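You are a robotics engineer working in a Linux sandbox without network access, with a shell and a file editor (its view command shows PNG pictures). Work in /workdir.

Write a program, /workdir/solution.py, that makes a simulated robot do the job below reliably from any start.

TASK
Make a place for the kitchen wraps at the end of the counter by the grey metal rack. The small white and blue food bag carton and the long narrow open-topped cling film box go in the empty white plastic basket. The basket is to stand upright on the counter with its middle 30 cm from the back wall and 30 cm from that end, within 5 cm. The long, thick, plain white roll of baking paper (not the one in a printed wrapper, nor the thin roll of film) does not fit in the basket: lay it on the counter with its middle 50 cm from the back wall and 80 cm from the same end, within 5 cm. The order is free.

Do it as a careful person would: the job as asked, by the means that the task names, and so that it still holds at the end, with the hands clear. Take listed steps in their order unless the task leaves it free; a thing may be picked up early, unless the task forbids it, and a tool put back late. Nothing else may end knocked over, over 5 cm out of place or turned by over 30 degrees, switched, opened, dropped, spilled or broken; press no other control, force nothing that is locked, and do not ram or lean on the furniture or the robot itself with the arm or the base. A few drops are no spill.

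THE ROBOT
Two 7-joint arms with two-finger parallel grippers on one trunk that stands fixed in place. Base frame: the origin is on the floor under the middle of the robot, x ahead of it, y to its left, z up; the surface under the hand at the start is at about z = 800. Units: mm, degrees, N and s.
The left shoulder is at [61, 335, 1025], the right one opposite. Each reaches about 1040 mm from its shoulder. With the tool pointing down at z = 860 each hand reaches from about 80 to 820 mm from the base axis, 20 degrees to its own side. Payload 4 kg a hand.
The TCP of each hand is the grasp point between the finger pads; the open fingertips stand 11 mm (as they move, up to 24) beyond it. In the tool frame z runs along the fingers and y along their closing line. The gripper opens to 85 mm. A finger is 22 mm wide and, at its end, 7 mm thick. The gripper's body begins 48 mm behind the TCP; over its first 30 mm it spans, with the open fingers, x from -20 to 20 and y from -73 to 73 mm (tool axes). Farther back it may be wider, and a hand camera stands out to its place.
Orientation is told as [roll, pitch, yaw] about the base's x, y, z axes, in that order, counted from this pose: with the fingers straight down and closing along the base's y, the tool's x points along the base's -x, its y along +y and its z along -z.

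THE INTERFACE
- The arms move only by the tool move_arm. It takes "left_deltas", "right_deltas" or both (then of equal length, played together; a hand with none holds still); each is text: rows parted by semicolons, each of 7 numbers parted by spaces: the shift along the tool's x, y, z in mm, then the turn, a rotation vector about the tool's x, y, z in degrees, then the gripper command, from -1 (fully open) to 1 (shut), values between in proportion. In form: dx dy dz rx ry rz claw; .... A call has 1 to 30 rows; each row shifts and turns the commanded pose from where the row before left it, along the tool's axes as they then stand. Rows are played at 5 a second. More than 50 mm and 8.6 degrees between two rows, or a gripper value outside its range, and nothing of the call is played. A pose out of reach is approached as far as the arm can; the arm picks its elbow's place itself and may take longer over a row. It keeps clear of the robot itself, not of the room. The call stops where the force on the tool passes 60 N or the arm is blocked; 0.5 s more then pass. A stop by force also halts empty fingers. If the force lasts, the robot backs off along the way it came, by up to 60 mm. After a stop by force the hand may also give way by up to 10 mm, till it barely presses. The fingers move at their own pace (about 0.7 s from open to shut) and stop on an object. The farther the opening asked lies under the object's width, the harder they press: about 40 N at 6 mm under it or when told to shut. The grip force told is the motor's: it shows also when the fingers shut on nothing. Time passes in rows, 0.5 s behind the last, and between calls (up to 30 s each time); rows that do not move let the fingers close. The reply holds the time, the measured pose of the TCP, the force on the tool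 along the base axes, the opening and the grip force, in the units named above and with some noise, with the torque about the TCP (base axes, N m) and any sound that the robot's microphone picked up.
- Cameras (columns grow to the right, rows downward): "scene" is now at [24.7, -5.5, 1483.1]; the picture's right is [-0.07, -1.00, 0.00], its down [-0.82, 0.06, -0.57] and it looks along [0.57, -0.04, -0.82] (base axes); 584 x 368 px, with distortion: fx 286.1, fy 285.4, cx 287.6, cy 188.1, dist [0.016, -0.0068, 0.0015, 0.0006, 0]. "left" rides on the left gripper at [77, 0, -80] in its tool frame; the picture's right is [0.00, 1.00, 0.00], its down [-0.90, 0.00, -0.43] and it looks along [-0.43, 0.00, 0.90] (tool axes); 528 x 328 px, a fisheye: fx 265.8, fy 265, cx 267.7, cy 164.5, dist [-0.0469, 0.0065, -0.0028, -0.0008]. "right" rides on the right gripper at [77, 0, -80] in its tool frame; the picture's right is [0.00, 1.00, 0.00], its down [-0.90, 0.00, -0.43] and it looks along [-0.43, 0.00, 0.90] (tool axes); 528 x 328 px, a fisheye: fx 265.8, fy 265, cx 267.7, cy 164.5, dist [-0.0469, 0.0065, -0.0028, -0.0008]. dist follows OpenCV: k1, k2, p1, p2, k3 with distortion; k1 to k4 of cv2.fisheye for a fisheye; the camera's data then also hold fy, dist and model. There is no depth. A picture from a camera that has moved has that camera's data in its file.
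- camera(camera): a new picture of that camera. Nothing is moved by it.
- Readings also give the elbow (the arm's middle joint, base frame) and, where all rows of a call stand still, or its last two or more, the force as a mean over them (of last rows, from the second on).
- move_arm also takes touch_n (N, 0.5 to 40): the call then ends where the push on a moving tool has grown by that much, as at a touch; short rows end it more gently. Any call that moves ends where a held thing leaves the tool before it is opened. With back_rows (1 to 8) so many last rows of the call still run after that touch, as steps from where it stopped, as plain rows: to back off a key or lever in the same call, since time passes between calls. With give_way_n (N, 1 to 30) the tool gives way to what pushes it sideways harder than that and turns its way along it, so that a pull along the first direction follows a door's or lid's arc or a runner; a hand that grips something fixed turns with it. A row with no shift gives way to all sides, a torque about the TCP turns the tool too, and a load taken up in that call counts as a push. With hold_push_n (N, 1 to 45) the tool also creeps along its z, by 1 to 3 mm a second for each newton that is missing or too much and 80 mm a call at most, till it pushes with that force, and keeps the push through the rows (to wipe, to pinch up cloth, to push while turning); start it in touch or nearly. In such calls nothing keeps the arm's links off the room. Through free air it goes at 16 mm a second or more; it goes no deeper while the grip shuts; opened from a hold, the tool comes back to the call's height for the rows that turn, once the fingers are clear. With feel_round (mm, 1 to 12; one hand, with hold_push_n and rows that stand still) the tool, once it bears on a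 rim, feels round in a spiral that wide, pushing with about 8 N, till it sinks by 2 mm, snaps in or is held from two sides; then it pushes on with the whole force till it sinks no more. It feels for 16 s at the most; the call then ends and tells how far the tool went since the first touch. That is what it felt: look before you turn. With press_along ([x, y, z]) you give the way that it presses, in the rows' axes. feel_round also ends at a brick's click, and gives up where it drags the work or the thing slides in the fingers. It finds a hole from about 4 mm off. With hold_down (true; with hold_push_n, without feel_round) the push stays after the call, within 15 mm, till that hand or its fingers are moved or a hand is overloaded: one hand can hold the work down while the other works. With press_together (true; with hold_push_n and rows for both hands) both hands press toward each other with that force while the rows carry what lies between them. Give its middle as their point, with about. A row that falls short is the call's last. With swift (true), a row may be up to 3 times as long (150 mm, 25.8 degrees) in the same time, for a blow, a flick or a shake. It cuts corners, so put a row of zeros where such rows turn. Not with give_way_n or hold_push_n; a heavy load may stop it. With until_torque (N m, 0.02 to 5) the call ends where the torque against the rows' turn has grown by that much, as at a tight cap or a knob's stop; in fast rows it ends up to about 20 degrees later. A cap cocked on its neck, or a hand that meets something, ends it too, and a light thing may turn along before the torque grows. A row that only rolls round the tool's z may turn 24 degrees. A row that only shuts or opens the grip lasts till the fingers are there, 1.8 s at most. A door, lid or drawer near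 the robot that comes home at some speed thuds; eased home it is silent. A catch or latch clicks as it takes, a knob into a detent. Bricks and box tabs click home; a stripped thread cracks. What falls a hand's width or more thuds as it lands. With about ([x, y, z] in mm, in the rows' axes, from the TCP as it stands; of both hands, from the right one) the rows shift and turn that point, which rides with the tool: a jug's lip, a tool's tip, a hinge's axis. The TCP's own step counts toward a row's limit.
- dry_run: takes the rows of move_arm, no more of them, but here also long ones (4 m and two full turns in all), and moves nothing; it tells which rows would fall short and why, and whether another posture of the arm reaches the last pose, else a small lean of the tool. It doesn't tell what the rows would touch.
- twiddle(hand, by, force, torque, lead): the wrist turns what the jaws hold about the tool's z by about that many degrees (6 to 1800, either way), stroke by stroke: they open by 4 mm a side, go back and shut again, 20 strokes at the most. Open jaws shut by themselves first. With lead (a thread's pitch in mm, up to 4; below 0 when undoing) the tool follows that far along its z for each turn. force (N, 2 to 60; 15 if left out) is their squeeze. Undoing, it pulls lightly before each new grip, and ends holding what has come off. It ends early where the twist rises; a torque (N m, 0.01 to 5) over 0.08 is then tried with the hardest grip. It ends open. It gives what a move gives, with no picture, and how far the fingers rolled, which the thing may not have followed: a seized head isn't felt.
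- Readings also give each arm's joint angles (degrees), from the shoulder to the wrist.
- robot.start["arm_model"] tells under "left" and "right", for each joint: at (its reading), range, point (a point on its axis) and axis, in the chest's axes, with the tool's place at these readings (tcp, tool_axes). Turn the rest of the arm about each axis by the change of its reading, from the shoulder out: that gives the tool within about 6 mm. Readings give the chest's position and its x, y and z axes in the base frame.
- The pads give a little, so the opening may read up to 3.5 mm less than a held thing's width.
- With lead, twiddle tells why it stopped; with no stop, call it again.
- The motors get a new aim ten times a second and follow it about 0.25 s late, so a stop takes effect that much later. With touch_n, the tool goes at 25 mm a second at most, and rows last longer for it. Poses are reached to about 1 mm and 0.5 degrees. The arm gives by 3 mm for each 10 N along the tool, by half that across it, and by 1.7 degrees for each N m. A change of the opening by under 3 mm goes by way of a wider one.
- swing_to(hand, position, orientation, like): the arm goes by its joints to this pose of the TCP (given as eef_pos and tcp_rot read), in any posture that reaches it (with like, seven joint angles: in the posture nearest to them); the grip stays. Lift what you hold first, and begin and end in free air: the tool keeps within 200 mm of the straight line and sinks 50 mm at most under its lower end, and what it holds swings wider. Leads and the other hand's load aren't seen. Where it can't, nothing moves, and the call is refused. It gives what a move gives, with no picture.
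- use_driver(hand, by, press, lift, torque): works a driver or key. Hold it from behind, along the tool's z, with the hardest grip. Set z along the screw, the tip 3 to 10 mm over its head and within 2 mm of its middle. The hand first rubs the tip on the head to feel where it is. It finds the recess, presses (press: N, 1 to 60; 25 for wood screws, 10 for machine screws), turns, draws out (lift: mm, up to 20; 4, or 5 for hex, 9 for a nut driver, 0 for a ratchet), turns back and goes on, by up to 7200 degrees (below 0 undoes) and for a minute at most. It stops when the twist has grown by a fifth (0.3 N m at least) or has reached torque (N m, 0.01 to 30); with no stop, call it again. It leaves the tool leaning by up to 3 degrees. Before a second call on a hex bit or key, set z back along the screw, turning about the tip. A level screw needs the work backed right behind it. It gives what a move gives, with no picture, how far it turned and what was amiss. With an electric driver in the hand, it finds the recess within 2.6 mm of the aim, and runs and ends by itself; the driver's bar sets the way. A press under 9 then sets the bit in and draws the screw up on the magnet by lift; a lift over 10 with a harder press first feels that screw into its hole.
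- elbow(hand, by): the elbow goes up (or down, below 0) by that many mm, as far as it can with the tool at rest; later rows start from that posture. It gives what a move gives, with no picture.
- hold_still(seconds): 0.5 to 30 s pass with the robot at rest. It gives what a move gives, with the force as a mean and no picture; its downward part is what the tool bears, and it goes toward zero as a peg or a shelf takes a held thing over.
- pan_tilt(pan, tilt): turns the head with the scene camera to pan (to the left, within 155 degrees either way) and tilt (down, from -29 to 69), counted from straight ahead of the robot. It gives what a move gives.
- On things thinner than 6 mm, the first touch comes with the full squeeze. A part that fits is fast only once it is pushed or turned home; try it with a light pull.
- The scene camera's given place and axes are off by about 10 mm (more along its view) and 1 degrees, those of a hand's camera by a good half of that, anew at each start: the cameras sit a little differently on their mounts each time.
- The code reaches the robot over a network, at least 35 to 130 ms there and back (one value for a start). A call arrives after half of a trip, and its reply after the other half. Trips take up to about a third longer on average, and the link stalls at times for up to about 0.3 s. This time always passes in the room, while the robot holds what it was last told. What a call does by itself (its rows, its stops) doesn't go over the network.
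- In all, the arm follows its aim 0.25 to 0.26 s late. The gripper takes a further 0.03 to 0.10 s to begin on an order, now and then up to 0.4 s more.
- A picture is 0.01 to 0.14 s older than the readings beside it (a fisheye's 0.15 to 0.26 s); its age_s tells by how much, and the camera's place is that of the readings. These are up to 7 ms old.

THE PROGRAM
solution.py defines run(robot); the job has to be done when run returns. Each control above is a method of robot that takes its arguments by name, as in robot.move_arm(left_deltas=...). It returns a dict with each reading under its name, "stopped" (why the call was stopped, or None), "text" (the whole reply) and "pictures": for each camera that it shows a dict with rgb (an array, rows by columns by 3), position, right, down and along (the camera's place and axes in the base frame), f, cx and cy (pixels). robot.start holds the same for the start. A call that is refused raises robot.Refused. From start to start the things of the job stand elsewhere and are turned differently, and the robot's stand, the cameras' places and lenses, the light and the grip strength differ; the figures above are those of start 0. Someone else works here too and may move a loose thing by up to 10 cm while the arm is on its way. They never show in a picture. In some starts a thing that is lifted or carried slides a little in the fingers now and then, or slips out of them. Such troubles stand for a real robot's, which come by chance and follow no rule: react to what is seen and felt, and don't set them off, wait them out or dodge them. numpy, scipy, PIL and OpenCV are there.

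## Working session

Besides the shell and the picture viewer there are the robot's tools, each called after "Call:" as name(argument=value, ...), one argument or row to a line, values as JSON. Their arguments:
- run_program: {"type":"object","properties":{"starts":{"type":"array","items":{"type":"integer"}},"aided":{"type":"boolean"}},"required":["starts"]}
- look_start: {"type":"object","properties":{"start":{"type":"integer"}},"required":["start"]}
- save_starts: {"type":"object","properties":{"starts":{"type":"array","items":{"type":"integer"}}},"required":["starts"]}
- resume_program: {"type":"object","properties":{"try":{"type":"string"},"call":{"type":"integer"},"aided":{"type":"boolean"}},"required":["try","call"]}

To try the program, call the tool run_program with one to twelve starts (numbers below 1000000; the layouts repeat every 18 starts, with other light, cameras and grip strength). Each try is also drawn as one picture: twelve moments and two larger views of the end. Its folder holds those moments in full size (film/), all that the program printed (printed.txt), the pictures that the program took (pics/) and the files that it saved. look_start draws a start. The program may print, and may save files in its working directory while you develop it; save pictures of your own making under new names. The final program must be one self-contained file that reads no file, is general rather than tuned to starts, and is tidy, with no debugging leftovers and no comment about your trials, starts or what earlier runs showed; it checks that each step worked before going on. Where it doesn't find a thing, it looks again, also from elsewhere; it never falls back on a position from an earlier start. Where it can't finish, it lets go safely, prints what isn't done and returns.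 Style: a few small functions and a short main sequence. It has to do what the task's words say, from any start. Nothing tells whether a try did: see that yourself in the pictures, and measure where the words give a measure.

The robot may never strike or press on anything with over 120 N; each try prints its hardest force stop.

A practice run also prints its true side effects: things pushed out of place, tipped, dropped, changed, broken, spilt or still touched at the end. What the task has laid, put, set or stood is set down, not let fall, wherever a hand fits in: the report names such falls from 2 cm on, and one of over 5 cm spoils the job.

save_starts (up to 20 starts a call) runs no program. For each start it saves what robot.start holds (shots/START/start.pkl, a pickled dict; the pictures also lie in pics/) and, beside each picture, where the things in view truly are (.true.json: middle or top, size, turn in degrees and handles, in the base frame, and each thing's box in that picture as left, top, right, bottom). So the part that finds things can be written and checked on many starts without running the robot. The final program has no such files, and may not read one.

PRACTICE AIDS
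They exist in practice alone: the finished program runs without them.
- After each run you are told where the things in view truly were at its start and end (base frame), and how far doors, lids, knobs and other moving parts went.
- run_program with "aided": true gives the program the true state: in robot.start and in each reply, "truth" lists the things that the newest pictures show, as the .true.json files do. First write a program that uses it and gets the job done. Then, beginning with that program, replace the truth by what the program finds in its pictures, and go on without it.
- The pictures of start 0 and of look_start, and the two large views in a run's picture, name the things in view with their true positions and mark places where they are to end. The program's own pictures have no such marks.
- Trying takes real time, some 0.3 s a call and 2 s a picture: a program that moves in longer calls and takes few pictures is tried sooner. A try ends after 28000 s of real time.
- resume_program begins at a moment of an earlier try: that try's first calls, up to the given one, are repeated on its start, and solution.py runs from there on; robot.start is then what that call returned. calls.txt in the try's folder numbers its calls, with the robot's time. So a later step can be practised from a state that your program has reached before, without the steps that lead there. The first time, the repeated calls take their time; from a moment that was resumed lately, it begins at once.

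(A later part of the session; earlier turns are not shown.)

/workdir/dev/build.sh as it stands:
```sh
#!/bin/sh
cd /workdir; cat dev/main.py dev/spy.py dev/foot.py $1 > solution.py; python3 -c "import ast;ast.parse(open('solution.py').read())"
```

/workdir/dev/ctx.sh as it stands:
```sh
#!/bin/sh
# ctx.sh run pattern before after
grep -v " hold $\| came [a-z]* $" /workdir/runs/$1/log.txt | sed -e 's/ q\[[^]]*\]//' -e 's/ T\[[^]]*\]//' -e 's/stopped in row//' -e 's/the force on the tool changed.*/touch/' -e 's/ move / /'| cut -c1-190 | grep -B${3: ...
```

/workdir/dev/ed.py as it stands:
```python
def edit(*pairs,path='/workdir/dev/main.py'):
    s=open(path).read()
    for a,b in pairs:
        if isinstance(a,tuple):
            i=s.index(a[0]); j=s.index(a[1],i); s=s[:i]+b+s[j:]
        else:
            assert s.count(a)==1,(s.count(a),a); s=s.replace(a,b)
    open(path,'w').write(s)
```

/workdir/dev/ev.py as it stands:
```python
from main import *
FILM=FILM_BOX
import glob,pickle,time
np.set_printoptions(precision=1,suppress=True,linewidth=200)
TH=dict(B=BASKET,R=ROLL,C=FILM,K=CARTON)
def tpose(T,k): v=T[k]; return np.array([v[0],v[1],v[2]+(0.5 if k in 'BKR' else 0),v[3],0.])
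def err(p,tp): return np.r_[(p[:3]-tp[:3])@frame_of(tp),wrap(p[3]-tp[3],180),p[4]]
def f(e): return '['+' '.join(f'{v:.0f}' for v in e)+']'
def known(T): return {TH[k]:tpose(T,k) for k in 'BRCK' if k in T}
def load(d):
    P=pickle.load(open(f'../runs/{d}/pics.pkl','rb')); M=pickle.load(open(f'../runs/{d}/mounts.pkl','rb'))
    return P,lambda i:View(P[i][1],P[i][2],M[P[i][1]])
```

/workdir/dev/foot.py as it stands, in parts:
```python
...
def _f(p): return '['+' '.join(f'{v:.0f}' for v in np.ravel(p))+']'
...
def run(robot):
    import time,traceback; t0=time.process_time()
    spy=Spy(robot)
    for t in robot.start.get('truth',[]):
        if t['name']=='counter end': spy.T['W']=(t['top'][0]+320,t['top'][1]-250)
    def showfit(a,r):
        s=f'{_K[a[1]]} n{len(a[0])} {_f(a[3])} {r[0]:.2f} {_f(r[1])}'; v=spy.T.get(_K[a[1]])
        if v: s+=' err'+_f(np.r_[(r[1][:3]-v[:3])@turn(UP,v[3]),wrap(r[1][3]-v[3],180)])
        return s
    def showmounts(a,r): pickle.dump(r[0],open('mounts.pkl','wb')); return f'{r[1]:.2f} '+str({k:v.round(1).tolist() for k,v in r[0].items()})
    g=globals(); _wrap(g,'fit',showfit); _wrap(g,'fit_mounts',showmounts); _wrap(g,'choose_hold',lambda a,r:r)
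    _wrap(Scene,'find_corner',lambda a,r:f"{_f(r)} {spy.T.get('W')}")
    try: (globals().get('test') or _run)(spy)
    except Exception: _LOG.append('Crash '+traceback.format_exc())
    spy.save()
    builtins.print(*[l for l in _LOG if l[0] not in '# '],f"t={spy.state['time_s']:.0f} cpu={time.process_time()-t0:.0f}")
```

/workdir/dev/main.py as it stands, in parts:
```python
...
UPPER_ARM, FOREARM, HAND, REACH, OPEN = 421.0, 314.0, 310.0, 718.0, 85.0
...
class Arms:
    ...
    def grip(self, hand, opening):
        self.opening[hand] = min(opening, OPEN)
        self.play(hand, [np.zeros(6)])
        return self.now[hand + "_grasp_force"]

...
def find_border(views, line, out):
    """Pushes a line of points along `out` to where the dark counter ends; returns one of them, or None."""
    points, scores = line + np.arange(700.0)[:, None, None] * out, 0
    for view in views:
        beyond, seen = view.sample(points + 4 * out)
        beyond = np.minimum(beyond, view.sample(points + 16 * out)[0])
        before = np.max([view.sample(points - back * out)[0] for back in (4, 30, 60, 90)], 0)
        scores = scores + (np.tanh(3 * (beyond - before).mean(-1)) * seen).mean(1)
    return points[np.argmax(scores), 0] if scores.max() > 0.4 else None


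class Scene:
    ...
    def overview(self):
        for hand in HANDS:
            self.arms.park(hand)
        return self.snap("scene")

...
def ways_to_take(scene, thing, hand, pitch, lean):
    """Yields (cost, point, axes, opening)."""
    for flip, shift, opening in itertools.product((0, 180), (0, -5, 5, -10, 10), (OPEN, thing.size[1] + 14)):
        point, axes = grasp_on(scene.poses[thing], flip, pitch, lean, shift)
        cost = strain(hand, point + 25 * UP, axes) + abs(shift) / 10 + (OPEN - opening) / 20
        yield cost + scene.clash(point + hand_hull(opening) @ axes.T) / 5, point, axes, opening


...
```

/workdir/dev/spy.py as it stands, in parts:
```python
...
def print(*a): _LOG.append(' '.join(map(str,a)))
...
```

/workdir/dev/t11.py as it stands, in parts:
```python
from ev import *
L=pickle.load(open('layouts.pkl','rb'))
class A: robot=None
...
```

Call:
run_program(
  starts=[19,3,6,8],
  aided=true,
)

```text
start 19: the program ran to its end; ended at 65 s after 27 calls; force stops 0; side effects: none; picture: runs/010_start19/film.png
truly, at the start (base frame, mm): food bag carton middle [843.0, 126.0, 826.0], turned 81.0 degrees; white basket top [417.0, 136.0, 804.0], turned -84.0 degrees; cling film box middle [530.0, 468.0, 824.0], turned -148.0 degrees; white basket middle [417.0, 136.0, 857.0], turned -84.0 degrees; counter end top [730.0, -400.0, 800.0], turned -90.0 degrees; unwrapped baking paper roll middle [697.0, 156.0, 825.0], turned 72.0 degrees; black counter top [660.0, 490.0, 800.0], turned -90.0 degrees
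truly, at the end (base frame, mm): food bag carton middle [843.0, 126.0, 826.0], turned 81.0 degrees; white basket top [417.0, 136.0, 804.0], turned -84.0 degrees; cling film box middle [530.0, 468.0, 824.0], turned -148.0 degrees; white basket middle [417.0, 136.0, 857.0], turned -84.0 degrees; counter end top [730.0, -400.0, 800.0], turned -90.0 degrees; unwrapped baking paper roll middle [697.0, 156.0, 825.0], turned 72.0 degrees; black counter top [660.0, 490.0, 800.0], turned -90.0 degrees
Crash Traceback (most recent call last):
  File "solution.py", line 703, in run
    try: (globals().get('test') or _run)(spy)
         ~~~~~~~~~~~~~~~~~~~~~~~~~~~~~~~^^^^^
  File "solution.py", line 638, in run
    scene.find_corner()
    ~~~~~~~~~~~~~~~~~^^
  File "solution.py", line 688, in new
    r=old(*a,**k); print('  ',name.upper(),show(a,r)); return r
                                           ~~~~^^^^^
  File "solution.py", line 702, in <lambda>
    _wrap(Scene,'find_corner',lambda a,r:f"{_f(r)} {spy.T.get('W')}")
                                            ~~^^^
  File "solution.py", line 684, in _f
    def _f(p): return '['+' '.join(f'{v:.0f}' for v in np.ravel(p))+']'
                          ~~~~~~~~^^^^^^^^^^^^^^^^^^^^^^^^^^^^^^^^^
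  File "solution.py", line 684, in <genexpr>
    def _f(p): return '['+' '.join(f'{v:.0f}' for v in np.ravel(p))+']'
                                     ^^^^^^^
TypeError: unsupported format string passed to NoneType.__format__
 t=64 cpu=2

start 3: the program ran to its end; ended at 63 s after 27 calls; force stops 0; side effects: none; picture: runs/010_start3/film.png
truly, at the start (base frame, mm): food bag carton middle [725.0, -208.0, 826.0], turned -145.0 degrees; white basket top [383.0, -89.0, 804.0], turned 63.0 degrees; cling film box middle [405.0, 383.0, 824.0], turned -143.0 degrees; white basket middle [383.0, -89.0, 857.0], turned 63.0 degrees; counter end top [630.0, -500.0, 800.0], turned -90.0 degrees; unwrapped baking paper roll middle [709.0, 185.0, 825.0], turned 0.0 degrees; black counter top [560.0, 390.0, 800.0], turned -90.0 degrees; carton flap middle [649.0, -262.0, 824.0], turned to 0.0 degrees (shut 0.0, open 170.0)
truly, at the end (base frame, mm): food bag carton middle [725.0, -208.0, 826.0], turned -145.0 degrees; white basket top [383.0, -89.0, 804.0], turned 63.0 degrees; cling film box middle [405.0, 383.0, 824.0], turned -143.0 degrees; white basket middle [383.0, -89.0, 857.0], turned 63.0 degrees; counter end top [630.0, -500.0, 800.0], turned -90.0 degrees; unwrapped baking paper roll middle [709.0, 185.0, 825.0], turned 0.0 degrees; black counter top [560.0, 390.0, 800.0], turned -90.0 degrees; large folded baking paper sheet middle [397.0, 700.0, 800.0], its own corners [[318.0, 520.0, 800.0], [318.0, 520.0, 800.0], [317.0, 880.0, 800.0], [317.0, 880.0, 800.0]], 52% lying open
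truly, parts that move: carton flap turns from 0 (shut) to 170 (open) degrees: 0 at the start, 0 to 0 on the way, 0 at the end
Crash Traceback (most recent call last):
  File "solution.py", line 703, in run
    try: (globals().get('test') or _run)(spy)
         ~~~~~~~~~~~~~~~~~~~~~~~~~~~~~~~^^^^^
  File "solution.py", line 638, in run
    scene.find_corner()
    ~~~~~~~~~~~~~~~~~^^
  File "solution.py", line 688, in new
    r=old(*a,**k); print('  ',name.upper(),show(a,r)); return r
                                           ~~~~^^^^^
  File "solution.py", line 702, in <lambda>
    _wrap(Scene,'find_corner',lambda a,r:f"{_f(r)} {spy.T.get('W')}")
                                            ~~^^^
  File "solution.py", line 684, in _f
    def _f(p): return '['+' '.join(f'{v:.0f}' for v in np.ravel(p))+']'
                          ~~~~~~~~^^^^^^^^^^^^^^^^^^^^^^^^^^^^^^^^^
  File "solution.py", line 684, in <genexpr>
    def _f(p): return '['+' '.join(f'{v:.0f}' for v in np.ravel(p))+']'
                                     ^^^^^^^
TypeError: unsupported format string passed to NoneType.__format__
 t=63 cpu=2

start 6: the program ran to its end; ended at 64 s after 27 calls; force stops 0; side effects: none; picture: runs/010_start6/film.png
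truly, at the start (base frame, mm): food bag carton middle [761.0, 96.0, 826.0], turned 91.0 degrees; white basket top [449.0, -22.0, 804.0], turned 84.0 degrees; cling film box middle [295.0, 442.0, 824.0], turned 38.0 degrees; white basket middle [449.0, -22.0, 857.0], turned 84.0 degrees; counter end top [630.0, -450.0, 800.0], turned -90.0 degrees; unwrapped baking paper roll middle [605.0, 235.0, 825.0], turned 0.0 degrees; black counter top [560.0, 440.0, 800.0], turned -90.0 degrees; kitchen scale tare button middle [617.0, 340.0, 819.0], slid to -0.0 (shut 0.0, open 2.0)
truly, at the end (base frame, mm): food bag carton middle [761.0, 96.0, 826.0], turned 91.0 degrees; white basket top [449.0, -22.0, 804.0], turned 84.0 degrees; cling film box middle [295.0, 442.0, 824.0], turned 38.0 degrees; white basket middle [449.0, -22.0, 857.0], turned 84.0 degrees; counter end top [630.0, -450.0, 800.0], turned -90.0 degrees; unwrapped baking paper roll middle [605.0, 235.0, 825.0], turned 0.0 degrees; black counter top [560.0, 440.0, 800.0], turned -90.0 degrees; large folded baking paper sheet middle [397.0, 750.0, 800.0], its own corners [[318.0, 570.0, 800.0], [318.0, 570.0, 800.0], [317.0, 930.0, 800.0], [317.0, 930.0, 800.0]], 52% lying open
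truly, parts that move: kitchen scale tare button slides from 0 (shut) to 2 (open) mm: -0 at the start, -0 to -0 on the way, -0 at the end
Crash Traceback (most recent call last):
  File "solution.py", line 703, in run
    try: (globals().get('test') or _run)(spy)
         ~~~~~~~~~~~~~~~~~~~~~~~~~~~~~~~^^^^^
  File "solution.py", line 638, in run
    scene.find_corner()
    ~~~~~~~~~~~~~~~~~^^
  File "solution.py", line 688, in new
    r=old(*a,**k); print('  ',name.upper(),show(a,r)); return r
                                           ~~~~^^^^^
  File "solution.py", line 702, in <lambda>
    _wrap(Scene,'find_corner',lambda a,r:f"{_f(r)} {spy.T.get('W')}")
                                            ~~^^^
  File "solution.py", line 684, in _f
    def _f(p): return '['+' '.join(f'{v:.0f}' for v in np.ravel(p))+']'
                          ~~~~~~~~^^^^^^^^^^^^^^^^^^^^^^^^^^^^^^^^^
  File "solution.py", line 684, in <genexpr>
    def _f(p): return '['+' '.join(f'{v:.0f}' for v in np.ravel(p))+']'
                                     ^^^^^^^
TypeError: unsupported format string passed to NoneType.__format__
 t=64 cpu=2

start 8: the program ran to its end; ended at 62 s after 27 calls; force stops 0; side effects: none; picture: runs/010_start8/film.png
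truly, at the start (base frame, mm): food bag carton middle [787.0, -107.0, 826.0], turned 133.0 degrees; white basket top [419.0, 49.0, 804.0], turned 178.0 degrees; cling film box middle [355.0, 429.0, 824.0], turned 77.0 degrees; white basket middle [419.0, 49.0, 857.0], turned 178.0 degrees; counter end top [680.0, -400.0, 800.0], turned -90.0 degrees; unwrapped baking paper roll middle [774.0, 312.0, 825.0], turned 0.0 degrees; black counter top [610.0, 490.0, 800.0], turned -90.0 degrees; kitchen scale tare button middle [645.0, 390.0, 819.0], slid to -0.0 (shut 0.0, open 2.0); carton flap middle [723.0, -39.0, 824.0], turned to 0.0 degrees (shut 0.0, open 170.0)
truly, at the end (base frame, mm): food bag carton middle [787.0, -107.0, 826.0], turned 133.0 degrees; white basket top [419.0, 49.0, 804.0], turned 178.0 degrees; cling film box middle [355.0, 429.0, 824.0], turned 77.0 degrees; white basket middle [419.0, 49.0, 857.0], turned 178.0 degrees; counter end top [680.0, -400.0, 800.0], turned -90.0 degrees; unwrapped baking paper roll middle [774.0, 312.0, 825.0], turned 0.0 degrees; black counter top [610.0, 490.0, 800.0], turned -90.0 degrees; large folded baking paper sheet middle [447.0, 800.0, 800.0], its own corners [[368.0, 620.0, 800.0], [368.0, 620.0, 800.0], [367.0, 980.0, 800.0], [367.0, 980.0, 800.0]], 52% lying open
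truly, parts that move: kitchen scale tare button slides from 0 (shut) to 2 (open) mm: -0 at the start, -0 to -0 on the way, -0 at the end; carton flap turns from 0 (shut) to 170 (open) degrees: 0 at the start, 0 to 0 on the way, 0 at the end
Crash Traceback (most recent call last):
  File "solution.py", line 703, in run
    try: (globals().get('test') or _run)(spy)
         ~~~~~~~~~~~~~~~~~~~~~~~~~~~~~~~^^^^^
  File "solution.py", line 638, in run
    scene.find_corner()
    ~~~~~~~~~~~~~~~~~^^
  File "solution.py", line 688, in new
    r=old(*a,**k); print('  ',name.upper(),show(a,r)); return r
                                           ~~~~^^^^^
  File "solution.py", line 702, in <lambda>
    _wrap(Scene,'find_corner',lambda a,r:f"{_f(r)} {spy.T.get('W')}")
                                            ~~^^^
  File "solution.py", line 684, in _f
    def _f(p): return '['+' '.join(f'{v:.0f}' for v in np.ravel(p))+']'
                          ~~~~~~~~^^^^^^^^^^^^^^^^^^^^^^^^^^^^^^^^^
  File "solution.py", line 684, in <genexpr>
    def _f(p): return '['+' '.join(f'{v:.0f}' for v in np.ravel(p))+']'
                                     ^^^^^^^
TypeError: unsupported format string passed to NoneType.__format__
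 t=62 cpu=2
```

```bash
cd /workdir/dev; python3 - <<'EOF'
from ed import edit
edit(('{_f(r)} {spy','{a[0].wall} {a[0].end} {spy'),("'Crash '+traceback.format_exc()","'Crash '+traceback.format_exc()[-400:]"),path='foot.py')
edit(('(OPEN, thing.size[1] + 14)','thing.size[1] + np.r_[21, 14]'),('(OPEN - opening) / 20','(thing.size[1] + 21 - opening) / 20'))
EOF
cat > t12.py <<'EOF'
from ev import *
import sys,main,inspect
src=inspect.getsource(find_border).replace('return points[np.argmax(scores), 0] if scores.max() > 0.4 else None','i=np.argmax(scores); m=scores[i]; scores[max(0,i-25):i+25]=-9; return points[i,0],m,scores.max()'); exec(src)
L=pickle.load(open('layouts.pkl','rb'))
for d in sys.argv[1:]:
    P,V=load(d); W,E=L[int(d.split('start')[1])%18]['W']; line=d
    for idx in ([8],[9],[10],[8,9,10]):
        vs=[V(i) for i in idx]
        w=find_border(vs,np.linspace((650,-550,856),(650,-100,856)),np.r_[1,0,0]); e=find_border(vs,np.linspace((W-500,-300,800),(W-50,-300,800)),np.r_[0,-1,0])
        line+=f" | {w[0][0]-W:.0f} ({w[1]:.1f} {w[2]:.1f}) {e[0][1]-E:.0f} ({e[1]:.1f} {e[2]:.1f})"
    print(line)
EOF
python3 t12.py 010_start{19,3,6,8}; ./build.sh
```

```text
010_start19 | 3 (0.2 0.0) 3 (0.6 -0.1) | 1 (0.9 0.0) 2 (0.9 -0.2) | -23 (0.8 0.3) 22 (0.4 0.1) | 1 (1.4 0.0) 2 (1.2 -0.4)
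010_start3 | 1 (1.0 0.1) 3 (0.2 0.0) | 3 (0.7 0.1) 2 (0.5 -0.2) | -1 (0.8 0.3) 7 (0.6 -0.1) | 1 (2.4 0.4) 3 (1.2 -0.5)
010_start6 | 1 (1.0 0.1) 3 (0.2 -0.1) | 2 (0.7 0.0) 1 (0.6 -0.1) | 10 (0.9 0.3) -3 (0.5 0.0) | 8 (2.1 0.4) 0 (1.2 -0.5)
010_start8 | 0 (1.0 0.0) 2 (0.5 -0.1) | 1 (0.8 0.0) 1 (0.9 -0.2) | 5 (0.8 0.3) 1 (0.6 0.1) | 3 (2.5 0.0) 1 (2.0 -0.5)
```

Call:
run_program(
  starts=[19],
  aided=true,
)

```text
start 19: the program ran to its end; ended at 282 s after 131 calls; force stops 0; side effects: none; picture: runs/011_start19/film.png
truly, at the start (base frame, mm): food bag carton middle [843.0, 126.0, 826.0], turned 81.0 degrees; white basket top [417.0, 136.0, 804.0], turned -84.0 degrees; cling film box middle [530.0, 468.0, 824.0], turned -148.0 degrees; white basket middle [417.0, 136.0, 857.0], turned -84.0 degrees; counter end top [730.0, -400.0, 800.0], turned -90.0 degrees; unwrapped baking paper roll middle [697.0, 156.0, 825.0], turned 72.0 degrees; black counter top [660.0, 490.0, 800.0], turned -90.0 degrees
truly, at the end (base frame, mm): food bag carton middle [710.0, -350.0, 830.0], turned -83.0 degrees; white basket top [755.0, -346.0, 804.0], turned -83.0 degrees; cling film box middle [795.0, -341.0, 832.0], turned 97.0 degrees; white basket middle [755.0, -346.0, 857.0], turned -83.0 degrees; unwrapped baking paper roll middle [554.0, 152.0, 825.0], turned 72.0 degrees; black counter top [660.0, 490.0, 800.0], turned -90.0 degrees
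truly, parts that move: carton flap turns from 0 (shut) to 170 (open) degrees: 0 at the start, 0 to 0 on the way, 0 at the end; kitchen scale tare button slides from 0 (shut) to 2 (open) mm: -0 at the start, -0 to -0 on the way, -0 at the end; kettle switch turns from 0 (shut) to 14 (open) degrees: 0 at the start, 0 to 0 on the way, 0 at the end; right wide cupboard door turns from 0 (shut) to 108 (open) degrees: 0 at the start, 0 to 0 on the way, 0 at the end; kettle lid turns from 0 (shut) to 82 (open) degrees: -0 at the start, -0 to -0 on the way, -0 at the end; second drawer slides from 0 (shut) to 595 (open) mm: 0 at the start, 0 to 0 on the way, 0 at the end; third drawer slides from 0 (shut) to 595 (open) mm: 0 at the start, 0 to 0 on the way, 0 at the end
Everything is in place. t=282 cpu=26
```

View /workdir/runs/011_start19/film.png

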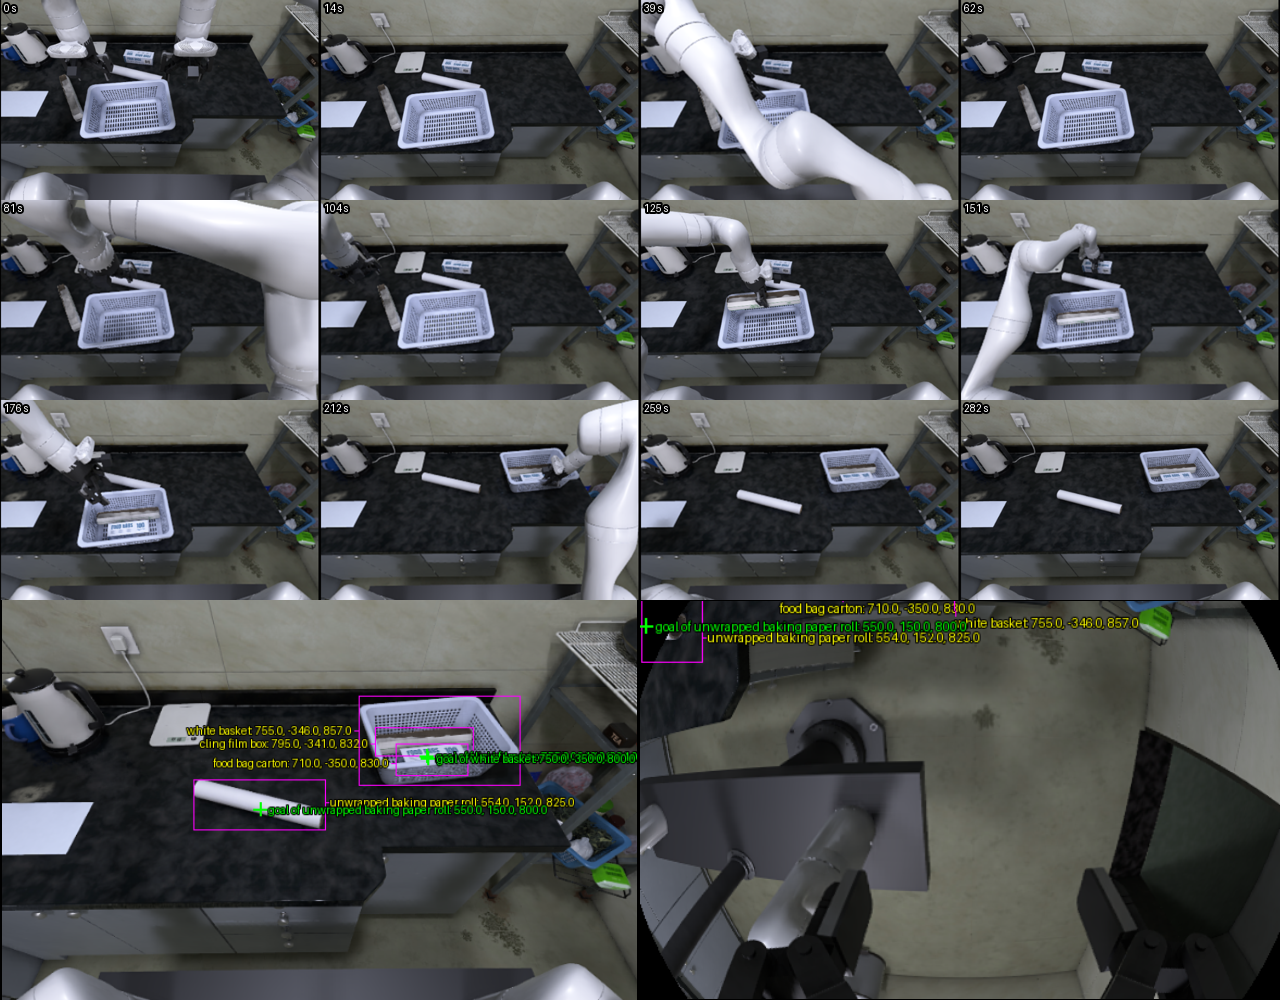

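```bash
cd /workdir/dev; ./ctx.sh 011_start19 "CHOOSE_HOLD \('left', [0-9]*, -?24" 0 14 | head -16; python3 - <<'EOF'
from ed import edit
edit(('for heading in (0, -50)] + [self.overview()]','for heading in (-25, -60)]'))
EOF
./build.sh
```

```text
   CHOOSE_HOLD ('left', 0, -24)
#62 143.1 l p[754 113 1049] r[24 21 -90] F[-0.2 -1.6 0.1] o85.3 g0.1 
   FIT K n1 [120 120 0 30 0] 1.06 [845 126 826 82 0] err[1 -2 0 1]
#65 146.3 l p[841 128 957] r[24 -0 -98] F[0.4 -0.1 0.6] o85.3 g0.0 
#66 151.4 l p[839 124 842] r[24 0 -98] F[0.5 -0.3 1.2] o85.3 g0.1 
#67 152.6 l p[839 125 843] r[24 0 -98] F[0.4 0.2 1.2] o72.5 g11.1 K(843, 126, 827, 82, 0) 
#68 154.6 l p[838 126 982] r[25 0 -98] F[0.1 0.2 -0.3] o70.8 g3.8 K(844, 126, 962, 82, 5) 
#69 161.3 l p[432 136 983] r[18 -5 113] F[-0.3 0.5 -0.2] o70.8 g3.3 K(429, 136, 963, -67, 5) 
#70 162.7 l p[383 136 982] r[24 0 96] F[-0.3 0.5 -0.1] o70.8 g4.3 K(378, 134, 963, -84, 3) 
   FIT B n2 [120 120 0 30 0] 0.72 [418 139 858 -83 0] err[-1 1 0 0]
#75 171.3 l p[380 137 856] r[24 0 97] F[-0.5 0.4 1.3] o70.8 g3.8 K(375, 135, 836, -83, 4) STOP  4 (left hand): touch
#76 172.3 l p[380 137 856] r[24 0 97] F[-1.9 -2.6 1.8] o80.8 g0.0 K(377, 135, 830, -84, 0) C(461, 143, 832, 96, 0) B(421, 138, 857, -84, 0) 
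#77 173.7 l p[383 136 985] r[24 0 97] F[0.6 0.1 -0.9] o81.1 g0.1 
#78 175.7 l p[376 170 1108] r[0 25 97] F[-0.5 -1.1 -0.5] o85.3 g0.0 
   FIT B n1 [120 120 0 30 0] 0.78 [421 139 858 -83 0] err[-1 0 0 1]
```

```bash
cd /workdir/dev; python3 - <<'EOF'
from ed import edit
edit(('if arms.grip(hand, opening) > thing.squeeze:','if arms.grip(hand, opening) > thing.squeeze + abs(lean) / 3:'))
EOF
./build.sh
```

```text
(no output)
```

Call:
run_program(
  starts=[0,2,6,8,29,34],
  aided=true,
)

```text
start 0: the program ran to its end; ended at 583 s after 280 calls; force stops 0; side effects: carton broken; picture: runs/012_start0/film.png
truly, at the start (base frame, mm): food bag carton middle [759.0, -47.0, 826.0], turned 89.0 degrees; white basket top [448.0, -108.0, 804.0], turned 0.0 degrees; cling film box middle [441.0, 444.0, 824.0], turned 19.0 degrees; white basket middle [448.0, -108.0, 857.0], turned 0.0 degrees; counter end top [680.0, -450.0, 800.0], turned -90.0 degrees; unwrapped baking paper roll middle [751.0, 160.0, 825.0], turned -25.0 degrees; black counter top [610.0, 440.0, 800.0], turned -90.0 degrees
truly, at the end (base frame, mm): food bag carton middle [700.0, -443.0, 830.0], turned 0.0 degrees; white basket top [701.0, -402.0, 804.0], turned 1.0 degrees; cling film box middle [700.0, -365.0, 832.0], turned 1.0 degrees; white basket middle [701.0, -402.0, 857.0], turned 1.0 degrees; counter end top [680.0, -450.0, 800.0], turned -90.0 degrees; unwrapped baking paper roll middle [502.0, 104.0, 825.0], turned -25.0 degrees; black counter top [610.0, 440.0, 800.0], turned -90.0 degrees; large folded baking paper sheet middle [447.0, 750.0, 800.0], its own corners [[368.0, 570.0, 800.0], [368.0, 570.0, 800.0], [367.0, 930.0, 800.0], [367.0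, 930.0, 800.0]], 52% lying open
truly, parts that move: kitchen scale tare button slides from 0 (shut) to 2 (open) mm: -0 at the start, -0 to -0 on the way, -0 at the end; carton flap turns from 0 (shut) to 170 (open) degrees: 0 at the start, 0 to 0 on the way, 0 at the end; kettle switch turns from 0 (shut) to 14 (open) degrees: 0 at the start, 0 to 0 on the way, 0 at the end; right wide cupboard door turns from 0 (shut) to 108 (open) degrees: 0 at the start, 0 to 0 on the way, 0 at the end; second drawer slides from 0 (shut) to 595 (open) mm: 0 at the start, 0 to 0 on the way, 0 at the end; rear dust tab turns from 0 (shut) to 150 (open) degrees: 0.2 at the start, 0.2 to 0.2 on the way, 0.2 at the end; front dust tab turns from 0 (shut) to 150 (open) degrees: 0 at the start, 0 to 0 on the way, 0 at the end; third drawer slides from 0 (shut) to 595 (open) mm: 0 at the start, 0 to 0 on the way, 0 at the end
Looking again: the food bag carton slipped out. Looking again: the food bag carton slipped out. Looking again: the food bag carton slipped out. Looking again: the food bag carton slipped out. Looking again: the food bag carton slipped out. Everything is in place. t=583 cpu=75

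start 2: the program ran to its end; ended at 264 s after 128 calls; force stops 0; side effects: none; picture: runs/012_start2/film.png
truly, at the start (base frame, mm): food bag carton middle [715.0, -115.0, 826.0], turned -176.0 degrees; white basket top [372.0, -6.0, 804.0], turned -95.0 degrees; cling film box middle [371.0, 356.0, 824.0], turned -136.0 degrees; white basket middle [372.0, -6.0, 857.0], turned -95.0 degrees; counter end top [630.0, -450.0, 800.0], turned -90.0 degrees; unwrapped baking paper roll middle [733.0, 129.0, 825.0], turned -176.0 degrees; black counter top [560.0, 440.0, 800.0], turned -90.0 degrees; carton flap middle [622.0, -122.0, 824.0], turned to 0.0 degrees (shut 0.0, open 170.0)
truly, at the end (base frame, mm): food bag carton middle [610.0, -397.0, 830.0], turned -94.0 degrees; white basket top [648.0, -398.0, 804.0], turned -94.0 degrees; cling film box middle [686.0, -401.0, 833.0], turned -94.0 degrees; white basket middle [648.0, -398.0, 857.0], turned -94.0 degrees; counter end top [630.0, -450.0, 800.0], turned -90.0 degrees; unwrapped baking paper roll middle [455.0, 104.0, 825.0], turned -176.0 degrees; black counter top [560.0, 440.0, 800.0], turned -90.0 degrees; large folded baking paper sheet middle [397.0, 750.0, 800.0], its own corners [[318.0, 570.0, 800.0], [318.0, 570.0, 800.0], [317.0, 930.0, 800.0], [317.0, 930.0, 800.0]], 52% lying open
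truly, parts that move: carton flap turns from 0 (shut) to 170 (open) degrees: 0 at the start, 0 to 0 on the way, 0 at the end; kitchen scale tare button slides from 0 (shut) to 2 (open) mm: -0 at the start, -0 to -0 on the way, -0 at the end; kettle switch turns from 0 (shut) to 14 (open) degrees: 0 at the start, 0 to 0 on the way, 0 at the end; right wide cupboard door turns from 0 (shut) to 108 (open) degrees: 0 at the start, 0 to 0 on the way, 0 at the end; second drawer slides from 0 (shut) to 595 (open) mm: 0 at the start, 0 to 0 on the way, 0 at the end; third drawer slides from 0 (shut) to 595 (open) mm: 0 at the start, 0 to 0 on the way, 0 at the end
Everything is in place. t=264 cpu=25

start 6: the program ran to its end; ended at 267 s after 129 calls; force stops 0; side effects: none; picture: runs/012_start6/film.png
truly, at the start (base frame, mm): food bag carton middle [761.0, 96.0, 826.0], turned 91.0 degrees; white basket top [449.0, -22.0, 804.0], turned 84.0 degrees; cling film box middle [295.0, 442.0, 824.0], turned 38.0 degrees; white basket middle [449.0, -22.0, 857.0], turned 84.0 degrees; counter end top [630.0, -450.0, 800.0], turned -90.0 degrees; unwrapped baking paper roll middle [605.0, 235.0, 825.0], turned 0.0 degrees; black counter top [560.0, 440.0, 800.0], turned -90.0 degrees; kitchen scale tare button middle [617.0, 340.0, 819.0], slid to -0.0 (shut 0.0, open 2.0)
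truly, at the end (base frame, mm): food bag carton middle [615.0, -396.0, 830.0], turned 85.0 degrees; white basket top [651.0, -399.0, 804.0], turned 85.0 degrees; cling film box middle [688.0, -402.0, 832.0], turned 85.0 degrees; white basket middle [651.0, -399.0, 857.0], turned 85.0 degrees; counter end top [630.0, -450.0, 800.0], turned -90.0 degrees; unwrapped baking paper roll middle [452.0, 101.0, 825.0], turned 0.0 degrees; black counter top [560.0, 440.0, 800.0], turned -90.0 degrees; large folded baking paper sheet middle [397.0, 750.0, 800.0], its own corners [[318.0, 570.0, 800.0], [318.0, 570.0, 800.0], [317.0, 930.0, 800.0], [317.0, 930.0, 800.0]], 52% lying open
truly, parts that move: kitchen scale tare button slides from 0 (shut) to 2 (open) mm: -0 at the start, -0 to -0 on the way, -0 at the end; carton flap turns from 0 (shut) to 170 (open) degrees: 0 at the start, 0 to 0 on the way, 0 at the end; kettle switch turns from 0 (shut) to 14 (open) degrees: 0 at the start, 0 to 0 on the way, 0 at the end; right wide cupboard door turns from 0 (shut) to 108 (open) degrees: 0 at the start, 0 to 0 on the way, 0 at the end; second drawer slides from 0 (shut) to 595 (open) mm: 0 at the start, 0 to 0 on the way, 0 at the end; third drawer slides from 0 (shut) to 595 (open) mm: 0 at the start, 0 to 0 on the way, 0 at the end
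Everything is in place. t=267 cpu=31

start 8: the program ran to its end; ended at 376 s after 180 calls; force stops 0; side effects: none; picture: runs/012_start8/film.png
truly, at the start (base frame, mm): food bag carton middle [787.0, -107.0, 826.0], turned 133.0 degrees; white basket top [419.0, 49.0, 804.0], turned 178.0 degrees; cling film box middle [355.0, 429.0, 824.0], turned 77.0 degrees; white basket middle [419.0, 49.0, 857.0], turned 178.0 degrees; counter end top [680.0, -400.0, 800.0], turned -90.0 degrees; unwrapped baking paper roll middle [774.0, 312.0, 825.0], turned 0.0 degrees; black counter top [610.0, 490.0, 800.0], turned -90.0 degrees; kitchen scale tare button middle [645.0, 390.0, 819.0], slid to -0.0 (shut 0.0, open 2.0); carton flap middle [723.0, -39.0, 824.0], turned to 0.0 degrees (shut 0.0, open 170.0)
truly, at the end (base frame, mm): food bag carton middle [686.0, -383.0, 830.0], turned -4.0 degrees; white basket top [687.0, -352.0, 804.0], turned 175.0 degrees; cling film box middle [690.0, -314.0, 832.0], turned -5.0 degrees; white basket middle [687.0, -352.0, 857.0], turned 175.0 degrees; counter end top [680.0, -400.0, 800.0], turned -90.0 degrees; unwrapped baking paper roll middle [499.0, 150.0, 825.0], turned 1.0 degrees; black counter top [610.0, 490.0, 800.0], turned -90.0 degrees; large folded baking paper sheet middle [447.0, 800.0, 800.0], its own corners [[368.0, 620.0, 800.0], [368.0, 620.0, 800.0], [367.0, 980.0, 800.0], [367.0, 980.0, 800.0]], 52% lying open
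truly, parts that move: kitchen scale tare button slides from 0 (shut) to 2 (open) mm: -0 at the start, -0 to -0 on the way, -0 at the end; carton flap turns from 0 (shut) to 170 (open) degrees: 0 at the start, 0 to 0 on the way, 0 at the end; right wide cupboard door turns from 0 (shut) to 108 (open) degrees: 0 at the start, 0 to 0 on the way, 0 at the end; second drawer slides from 0 (shut) to 595 (open) mm: 0 at the start, 0 to 0 on the way, 0 at the end; kettle switch turns from 0 (shut) to 14 (open) degrees: 0 at the start, 0 to 0 on the way, 0 at the end; third drawer slides from 0 (shut) to 595 (open) mm: 0 at the start, 0 to 0 on the way, 0 at the end
Looking again: the basket did not follow the hand. Looking again: the food bag carton is not where it was. Everything is in place. t=376 cpu=51

start 29: the program ran to its end; ended at 278 s after 128 calls; force stops 0; side effects: none; picture: runs/012_start29/film.png
truly, at the start (base frame, mm): food bag carton middle [864.0, -119.0, 826.0], turned 161.0 degrees; white basket top [458.0, -49.0, 804.0], turned 90.0 degrees; cling film box middle [370.0, 336.0, 824.0], turned -106.0 degrees; white basket middle [458.0, -49.0, 857.0], turned 90.0 degrees; counter end top [680.0, -500.0, 800.0], turned -90.0 degrees; unwrapped baking paper roll middle [646.0, 6.0, 825.0], turned -94.0 degrees; black counter top [610.0, 390.0, 800.0], turned -90.0 degrees
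truly, at the end (base frame, mm): food bag carton middle [661.0, -448.0, 830.0], turned -89.0 degrees; white basket top [697.0, -451.0, 804.0], turned 91.0 degrees; cling film box middle [735.0, -450.0, 832.0], turned -89.0 degrees; white basket middle [697.0, -451.0, 857.0], turned 91.0 degrees; counter end top [680.0, -500.0, 800.0], turned -90.0 degrees; unwrapped baking paper roll middle [501.0, 51.0, 825.0], turned -93.0 degrees; black counter top [610.0, 390.0, 800.0], turned -90.0 degrees; large folded baking paper sheet middle [447.0, 700.0, 800.0], its own corners [[368.0, 520.0, 800.0], [368.0, 520.0, 800.0], [367.0, 880.0, 800.0], [367.0, 880.0, 800.0]], 52% lying open
truly, parts that move: carton flap turns from 0 (shut) to 170 (open) degrees: 0 at the start, 0 to 0 on the way, 0 at the end; kitchen scale tare button slides from 0 (shut) to 2 (open) mm: -0 at the start, -0 to -0 on the way, -0 at the end; right wide cupboard door turns from 0 (shut) to 108 (open) degrees: 0 at the start, 0 to 0 on the way, 0 at the end; kettle switch turns from 0 (shut) to 14 (open) degrees: 0 at the start, 0 to 0 on the way, 0 at the end; second drawer slides from 0 (shut) to 595 (open) mm: 0 at the start, 0 to 0 on the way, 0 at the end; third drawer slides from 0 (shut) to 595 (open) mm: 0 at the start, 0 to 0 on the way, 0 at the end
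Everything is in place. t=278 cpu=31

start 34: the program ran to its end; ended at 840 s after 382 calls; force stops 0; side effects: none; picture: runs/012_start34/film.png
truly, at the start (base frame, mm): food bag carton middle [857.0, -146.0, 826.0], turned -166.0 degrees; white basket top [420.0, 35.0, 804.0], turned 98.0 degrees; cling film box middle [478.0, 426.0, 824.0], turned 9.0 degrees; white basket middle [420.0, 35.0, 857.0], turned 98.0 degrees; counter end top [730.0, -450.0, 800.0], turned -90.0 degrees; unwrapped baking paper roll middle [717.0, 95.0, 825.0], turned 68.0 degrees; black counter top [660.0, 440.0, 800.0], turned -90.0 degrees; carton flap middle [767.0, -168.0, 824.0], turned to 0.0 degrees (shut 0.0, open 170.0); kitchen scale tare button middle [699.0, 340.0, 819.0], slid to -0.0 (shut 0.0, open 2.0)
truly, at the end (base frame, mm): food bag carton middle [784.0, -390.0, 830.0], turned -81.0 degrees; white basket top [747.0, -397.0, 804.0], turned 99.0 degrees; cling film box middle [424.0, 349.0, 824.0], turned 7.0 degrees; white basket middle [747.0, -397.0, 857.0], turned 99.0 degrees; counter end top [730.0, -450.0, 800.0], turned -90.0 degrees; unwrapped baking paper roll middle [549.0, 104.0, 825.0], turned 68.0 degrees; black counter top [660.0, 440.0, 800.0], turned -90.0 degrees; large folded baking paper sheet middle [497.0, 750.0, 800.0], its own corners [[418.0, 570.0, 800.0], [418.0, 570.0, 800.0], [417.0, 930.0, 800.0], [417.0, 930.0, 800.0]], 52% lying open
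truly, parts that move: carton flap turns from 0 (shut) to 170 (open) degrees: 0 at the start, 0 to 0 on the way, 0 at the end; kitchen scale tare button slides from 0 (shut) to 2 (open) mm: -0 at the start, -0 to -0 on the way, -0 at the end; kettle switch turns from 0 (shut) to 14 (open) degrees: 0 at the start, 0 to 0 on the way, 0 at the end; right wide cupboard door turns from 0 (shut) to 108 (open) degrees: 0 at the start, 0 to 0 on the way, 0 at the end; front dust tab turns from 0 (shut) to 150 (open) degrees: 0 at the start, 0 to 0 on the way, 0 at the end; second drawer slides from 0 (shut) to 595 (open) mm: 0 at the start, 0 to 0 on the way, 0 at the end; third drawer slides from 0 (shut) to 595 (open) mm: 0 at the start, 0 to 0 on the way, 0 at the end
Looking again: the fingers did not get down beside the cling film box. Looking again: the cling film box slipped out. Looking again: the cling film box did not get down to its place. Looking again: the cling film box did not get down to its place. Looking again: the cling film box did not get down to its place. Looking again: the cling film box did not get down to its place. Looking again: the cling film box did not get down to its place. Looking again: the cling film box did not get down to its place. Not in place: cling film box. t=840 cpu=124
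```

```bash
cd /workdir/dev; ./ctx.sh 012_start0 "slipped" 7 0 | cut -c1-140 | grep -v "FIT\|^--" | head -42
```

```text
#60 138.6 swin l p[260 600 1150] r[0 0 -180] F[0.0 1.2 0.8] o85.1 g0.0 
#61 142.9 r p[730 -95 1063] r[9 28 -86] F[-0.7 -0.2 0.2] o85.1 g0.1 
#64 145.7 r p[760 -45 955] r[12 10 -89] F[0.4 -0.3 -0.4] o85.1 g0.0 
#65 151.1 r p[761 -48 836] r[12 10 -89] F[0.2 -0.1 -0.5] o85.1 g0.0 
#66 152.8 r p[761 -48 838] r[12 10 -89] F[0.5 -0.1 1.0] o68.2 g13.0 K(762, -47, 827, 89, 0) 
#67 154.5 r p[758 -48 940] r[13 10 -89] F[-0.7 -1.1 -1.7] o64.9 g0.1 K(770, -50, 826, 89, 0) STOP  6 (right hand): the held thing left the t
Looking again: the food bag carton slipped out.
#90 204.7 r p[772 -47 956] r[13 10 -89] F[-0.3 -0.4 0.3] o84.5 g0.0 
#91 210.1 r p[773 -50 837] r[12 10 -89] F[0.3 -0.2 0.0] o84.5 g0.1 
#92 211.1 r p[773 -50 838] r[12 10 -89] F[0.1 0.0 -0.3] o66.4 g3.5 K(774, -50, 827, 90, 0) 
#93 211.9 r p[773 -50 838] r[12 10 -89] F[1.2 0.2 2.8] o66.2 g9.5 K(774, -50, 826, 90, 0) 
#94 212.9 r p[773 -50 838] r[12 10 -89] F[0.3 -0.2 2.1] o65.7 g13.9 
#95 214.1 r p[768 -51 848] r[12 10 -89] F[-0.4 -0.3 -5.0] o64.8 g0.0 K(771, -52, 828, 89, 4) STOP  3 (right hand): the held thing left the t
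Looking again: the food bag carton slipped out.
#118 265.0 r p[779 -51 955] r[15 11 -88] F[-0.2 0.1 0.0] o85.2 g0.1 
#119 270.3 r p[780 -51 838] r[12 10 -88] F[0.2 0.2 -1.0] o85.2 g0.0 
#120 272.4 r p[779 -52 837] r[12 10 -88] F[-0.3 -0.1 0.0] o65.3 g0.0 K(781, -52, 826, 89, 0) STOP  1 (right hand): the held thing left the t
#121 273.8 r p[779 -52 838] r[12 10 -88] F[0.2 -0.7 1.1] o64.3 g1.8 K(780, -52, 827, 89, 1) 
#122 275.6 r p[779 -52 837] r[12 10 -89] F[0.7 0.2 1.3] o62.7 g1.3 K(780, -52, 826, 89, 1) STOP  1 (right hand): the held thing left the too
#123 276.4 r p[778 -52 837] r[12 10 -89] F[0.0 -0.6 4.1] o61.2 g29.5 K(779, -52, 826, 90, 1) 
#124 277.3 r p[777 -52 834] r[12 10 -89] F[-0.1 0.1 0.9] o61.0 g0.1 K(778, -51, 827, 90, 2) STOP  2 (right hand): the held thing left the to
Looking again: the food bag carton slipped out.
#149 336.0 r p[778 -52 837] r[12 9 -89] F[1.1 1.0 -0.6] o65.0 g0.0 
#150 337.3 r p[778 -52 837] r[12 9 -89] F[0.0 -0.2 -0.5] o63.8 g0.1 
#151 338.7 r p[778 -52 837] r[12 9 -89] F[0.4 -0.3 1.0] o62.0 g0.1 K(779, -52, 826, 90, 1) 
#152 340.0 r p[778 -52 837] r[12 9 -89] F[0.7 0.1 0.1] o61.2 g0.5 K(780, -51, 826, 90, 1) 
#153 341.9 r p[779 -53 836] r[12 9 -89] F[1.6 -0.8 2.3] o60.9 g3.6 STOP  1 (right hand): the held thing left the tool; the commanded pose is
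#154 342.8 r p[779 -52 837] r[12 9 -89] F[1.3 -0.7 2.6] o60.7 g10.9 
#155 344.0 r p[778 -52 866] r[13 10 -89] F[-0.8 -1.2 6.0] o56.6 g1.7 K(799, -52, 826, 91, 1) STOP  3 (right hand): the held thing left the t
Looking again: the food bag carton slipped out.
#181 403.1 r p[796 -51 837] r[13 19 -85] F[0.0 -0.7 0.3] o63.7 g0.1 K(798, -52, 826, 91, 1) 
#182 404.4 r p[796 -51 837] r[13 19 -85] F[-0.4 -0.2 -0.3] o62.5 g0.3 
#183 405.7 r p[796 -51 837] r[13 19 -85] F[-0.3 0.0 0.8] o61.0 g0.5 K(797, -52, 827, 91, 1) 
#184 406.8 r p[796 -51 838] r[13 19 -85] F[-0.7 -0.6 0.6] o60.4 g6.3 
#185 407.8 r p[796 -51 838] r[12 19 -85] F[-0.7 0.0 0.4] o60.0 g8.8 
#186 408.8 r p[796 -51 838] r[13 19 -85] F[0.6 0.9 3.2] o59.8 g17.1 K(797, -52, 827, 91, 2) 
#187 410.0 r p[796 -50 866] r[14 20 -85] F[-1.1 -0.5 0.3] o59.2 g0.0 K(800, -52, 826, 90, 1) STOP  3 (right hand): the held thing left the t
Looking again: the food bag carton slipped out.
```

```bash
cd /workdir/dev; ./ctx.sh 012_start34 "beside|slipped" 3 0 | cut -c1-160; ./ctx.sh 012_start34 "to its place" 10 0 | cut -c1-160 | head -23;  ./ctx.sh 012_start8 "follow|where it was" 7 0 | cut -c1-230
```

```text
   FIT C n1 [120 120 0 30 0] 0.97 [479 425 824 10 0] err[1 -1 0 1]
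#45 105.9 l p[478 426 956] r[0 10 -170] F[-0.5 0.2 0.6] o69.2 g0.2 
#46 110.9 l p[478 426 860] r[0 10 -170] F[-1.6 -0.1 2.5] o69.8 g0.5 C(429, 354, 824, 9, 0) STOP  4 (left hand): touch
Looking again: the fingers did not get down beside the cling film box.
--
#72 169.4 l p[399 346 832] r[0 0 -172] F[0.5 0.3 0.2] o69.3 g0.1 
#73 171.1 l p[399 346 831] r[0 0 -173] F[-0.8 -0.5 0.5] o48.1 g42.9 C(430, 350, 824, 8, 0) 
#74 173.3 l p[400 346 970] r[-0 0 -172] F[0.1 -0.4 -0.1] o41.1 g0.1 C(423, 355, 824, 6, 0) STOP  6 (left hand): the held thing left the tool; the commanded pose
Looking again: the cling film box slipped out.
#99 224.2 l p[398 352 954] r[0 0 -174] F[0.1 -0.3 -0.3] o69.2 g0.1 
#100 229.8 l p[398 352 832] r[-0 0 -174] F[0.7 0.4 0.3] o69.2 g0.0 
#101 231.4 l p[398 352 832] r[-0 0 -174] F[0.5 -0.5 -0.6] o48.1 g42.9 C(423, 354, 824, 6, 0) 
#102 233.2 l p[398 352 971] r[-0 -0 -174] F[0.0 0.0 -2.2] o48.1 g43.2 C(424, 354, 963, 6, 0) 
#103 237.5 l p[456 38 973] r[0 0 98] F[0.2 0.2 -2.7] o48.1 g42.7 C(460, 12, 963, -82, 2) 
   FIT B n2 [120 120 0 30 0] 0.87 [420 33 858 99 0] err[-2 1 0 1]
#108 242.1 l p[456 39 950] r[-0 0 98] F[-0.2 0.4 -2.0] o48.1 g42.7 C(459, 13, 940, -82, 0) STOP  2 (left hand): touch
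#109 243.0 l p[456 38 972] r[0 0 98] F[0.2 -0.4 -2.5] o48.1 g42.7 C(460, 13, 963, -82, 0) 
#110 247.3 l p[397 352 974] r[-0 -0 -174] F[0.1 -0.4 -2.7] o48.1 g43.1 C(423, 355, 964, 6, 1) 
#111 253.8 l p[398 351 834] r[-0 0 -174] F[0.3 -0.8 -1.7] o48.1 g43.2 C(424, 354, 824, 6, 0) STOP  5 (left hand): touch
Looking again: the cling film box did not get down to its place.
--
#139 316.0 l p[399 350 971] r[-0 -0 -174] F[0.1 -0.1 -2.8] o47.9 g43.1 C(425, 353, 963, 6, 0) 
#140 320.2 l p[458 39 973] r[-0 0 100] F[-0.5 0.1 -2.4] o47.9 g42.9 C(462, 13, 965, -81, 0) 
#141 321.3 hold C(462, 14, 966, -81, 0) 
#142 321.3 came left C(462, 14, 965, -81, 0) 
#143 322.7 hold C(462, 14, 966, -81, 0) 
   FIT B n2 [120 120 0 30 0] 0.88 [420 33 858 99 0] err[-2 0 0 1]
#145 325.2 l p[458 39 943] r[-0 0 99] F[-0.3 -0.7 -2.5] o47.9 g43.0 C(462, 13, 936, -81, 2) STOP  2 (left hand): touch
#146 326.2 l p[458 39 972] r[-0 0 99] F[-0.7 0.0 -1.1] o47.9 g42.9 C(462, 13, 965, -81, 2) 
#147 330.4 l p[397 351 973] r[-1 -0 -174] F[-0.4 -0.9 -2.0] o47.9 g42.9 C(423, 354, 960, 6, 3) 
#148 336.6 l p[397 350 842] r[0 -0 -174] F[0.3 -1.1 -2.4] o47.9 g43.5 C(423, 353, 829, 6, 2) STOP  5 (left hand): touch
Looking again: the cling film box did not get down to its place.
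#84 193.2 r p[415 -74 897] r[-19 -0 178] F[1.9 2.1 0.0] o17.2 g22.8 K(419, 13, 831, -2, 0) B(419, 49, 858, 177, 0) 
#85 194.3 hold K(419, 12, 831, -2, 0) B(419, 49, 858, 178, 0) 
#87 195.5 hold C(421, 87, 832, -2, 0) 
   FIT B n2 [120 120 0 30 0] 0.92 [421 50 858 -2 0] err[-2 -1 -0 -0]
#89 196.8 r p[414 -75 901] r[-18 0 178] F[0.7 0.3 -1.4] o16.8 g22.4 K(418, 10, 834, -2, 1) C(420, 84, 833, -3, 1) B(419, 47, 860, 177, 1) 
#90 197.7 r p[414 -74 901] r[-18 0 178] F[-0.2 -1.8 -1.2] o17.1 g22.3 K(418, 11, 834, -2, 1) C(420, 86, 833, -2, 1) B(418, 49, 860, 178, 1) 
#91 203.4 r p[662 -429 900] r[-19 0 178] F[0.4 0.2 -2.4] o17.0 g22.1 K(665, -344, 833, -2, 1) C(666, -270, 833, -2, 1) B(665, -307, 860, 178, 1) 
Looking again: the basket did not follow the hand.
--
   FIT K n5 [370 650 0 100 0] 0.45 [667 -378 826 -6 0] err[10 -19 -4 -1]
   FIT K n5 [90 90 0 100 0] 0.45 [665 -360 832 -3 0] err[7 -1 3 2]
   FIT K n5 [50 50 30 15 30] 0.55 [661 -355 889 -3 -2] err[2 4 59 2]
   FIT K n5 [300 300 60 100 70] 0.65 [368 -596 920 -17 20] err[-269 -262 90 -12]
   CHOOSE_HOLD ('right', 10, 0)
#111 257.2 r p[333 -587 1159] r[-0 25 162] F[-0.1 0.6 0.2] o84.9 g0.0 
   FIT K n1 [120 120 0 30 0] 0.31 [471 -712 920 9 20] err[-156 -368 90 14]
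Looking again: the food bag carton is not where it was.
```

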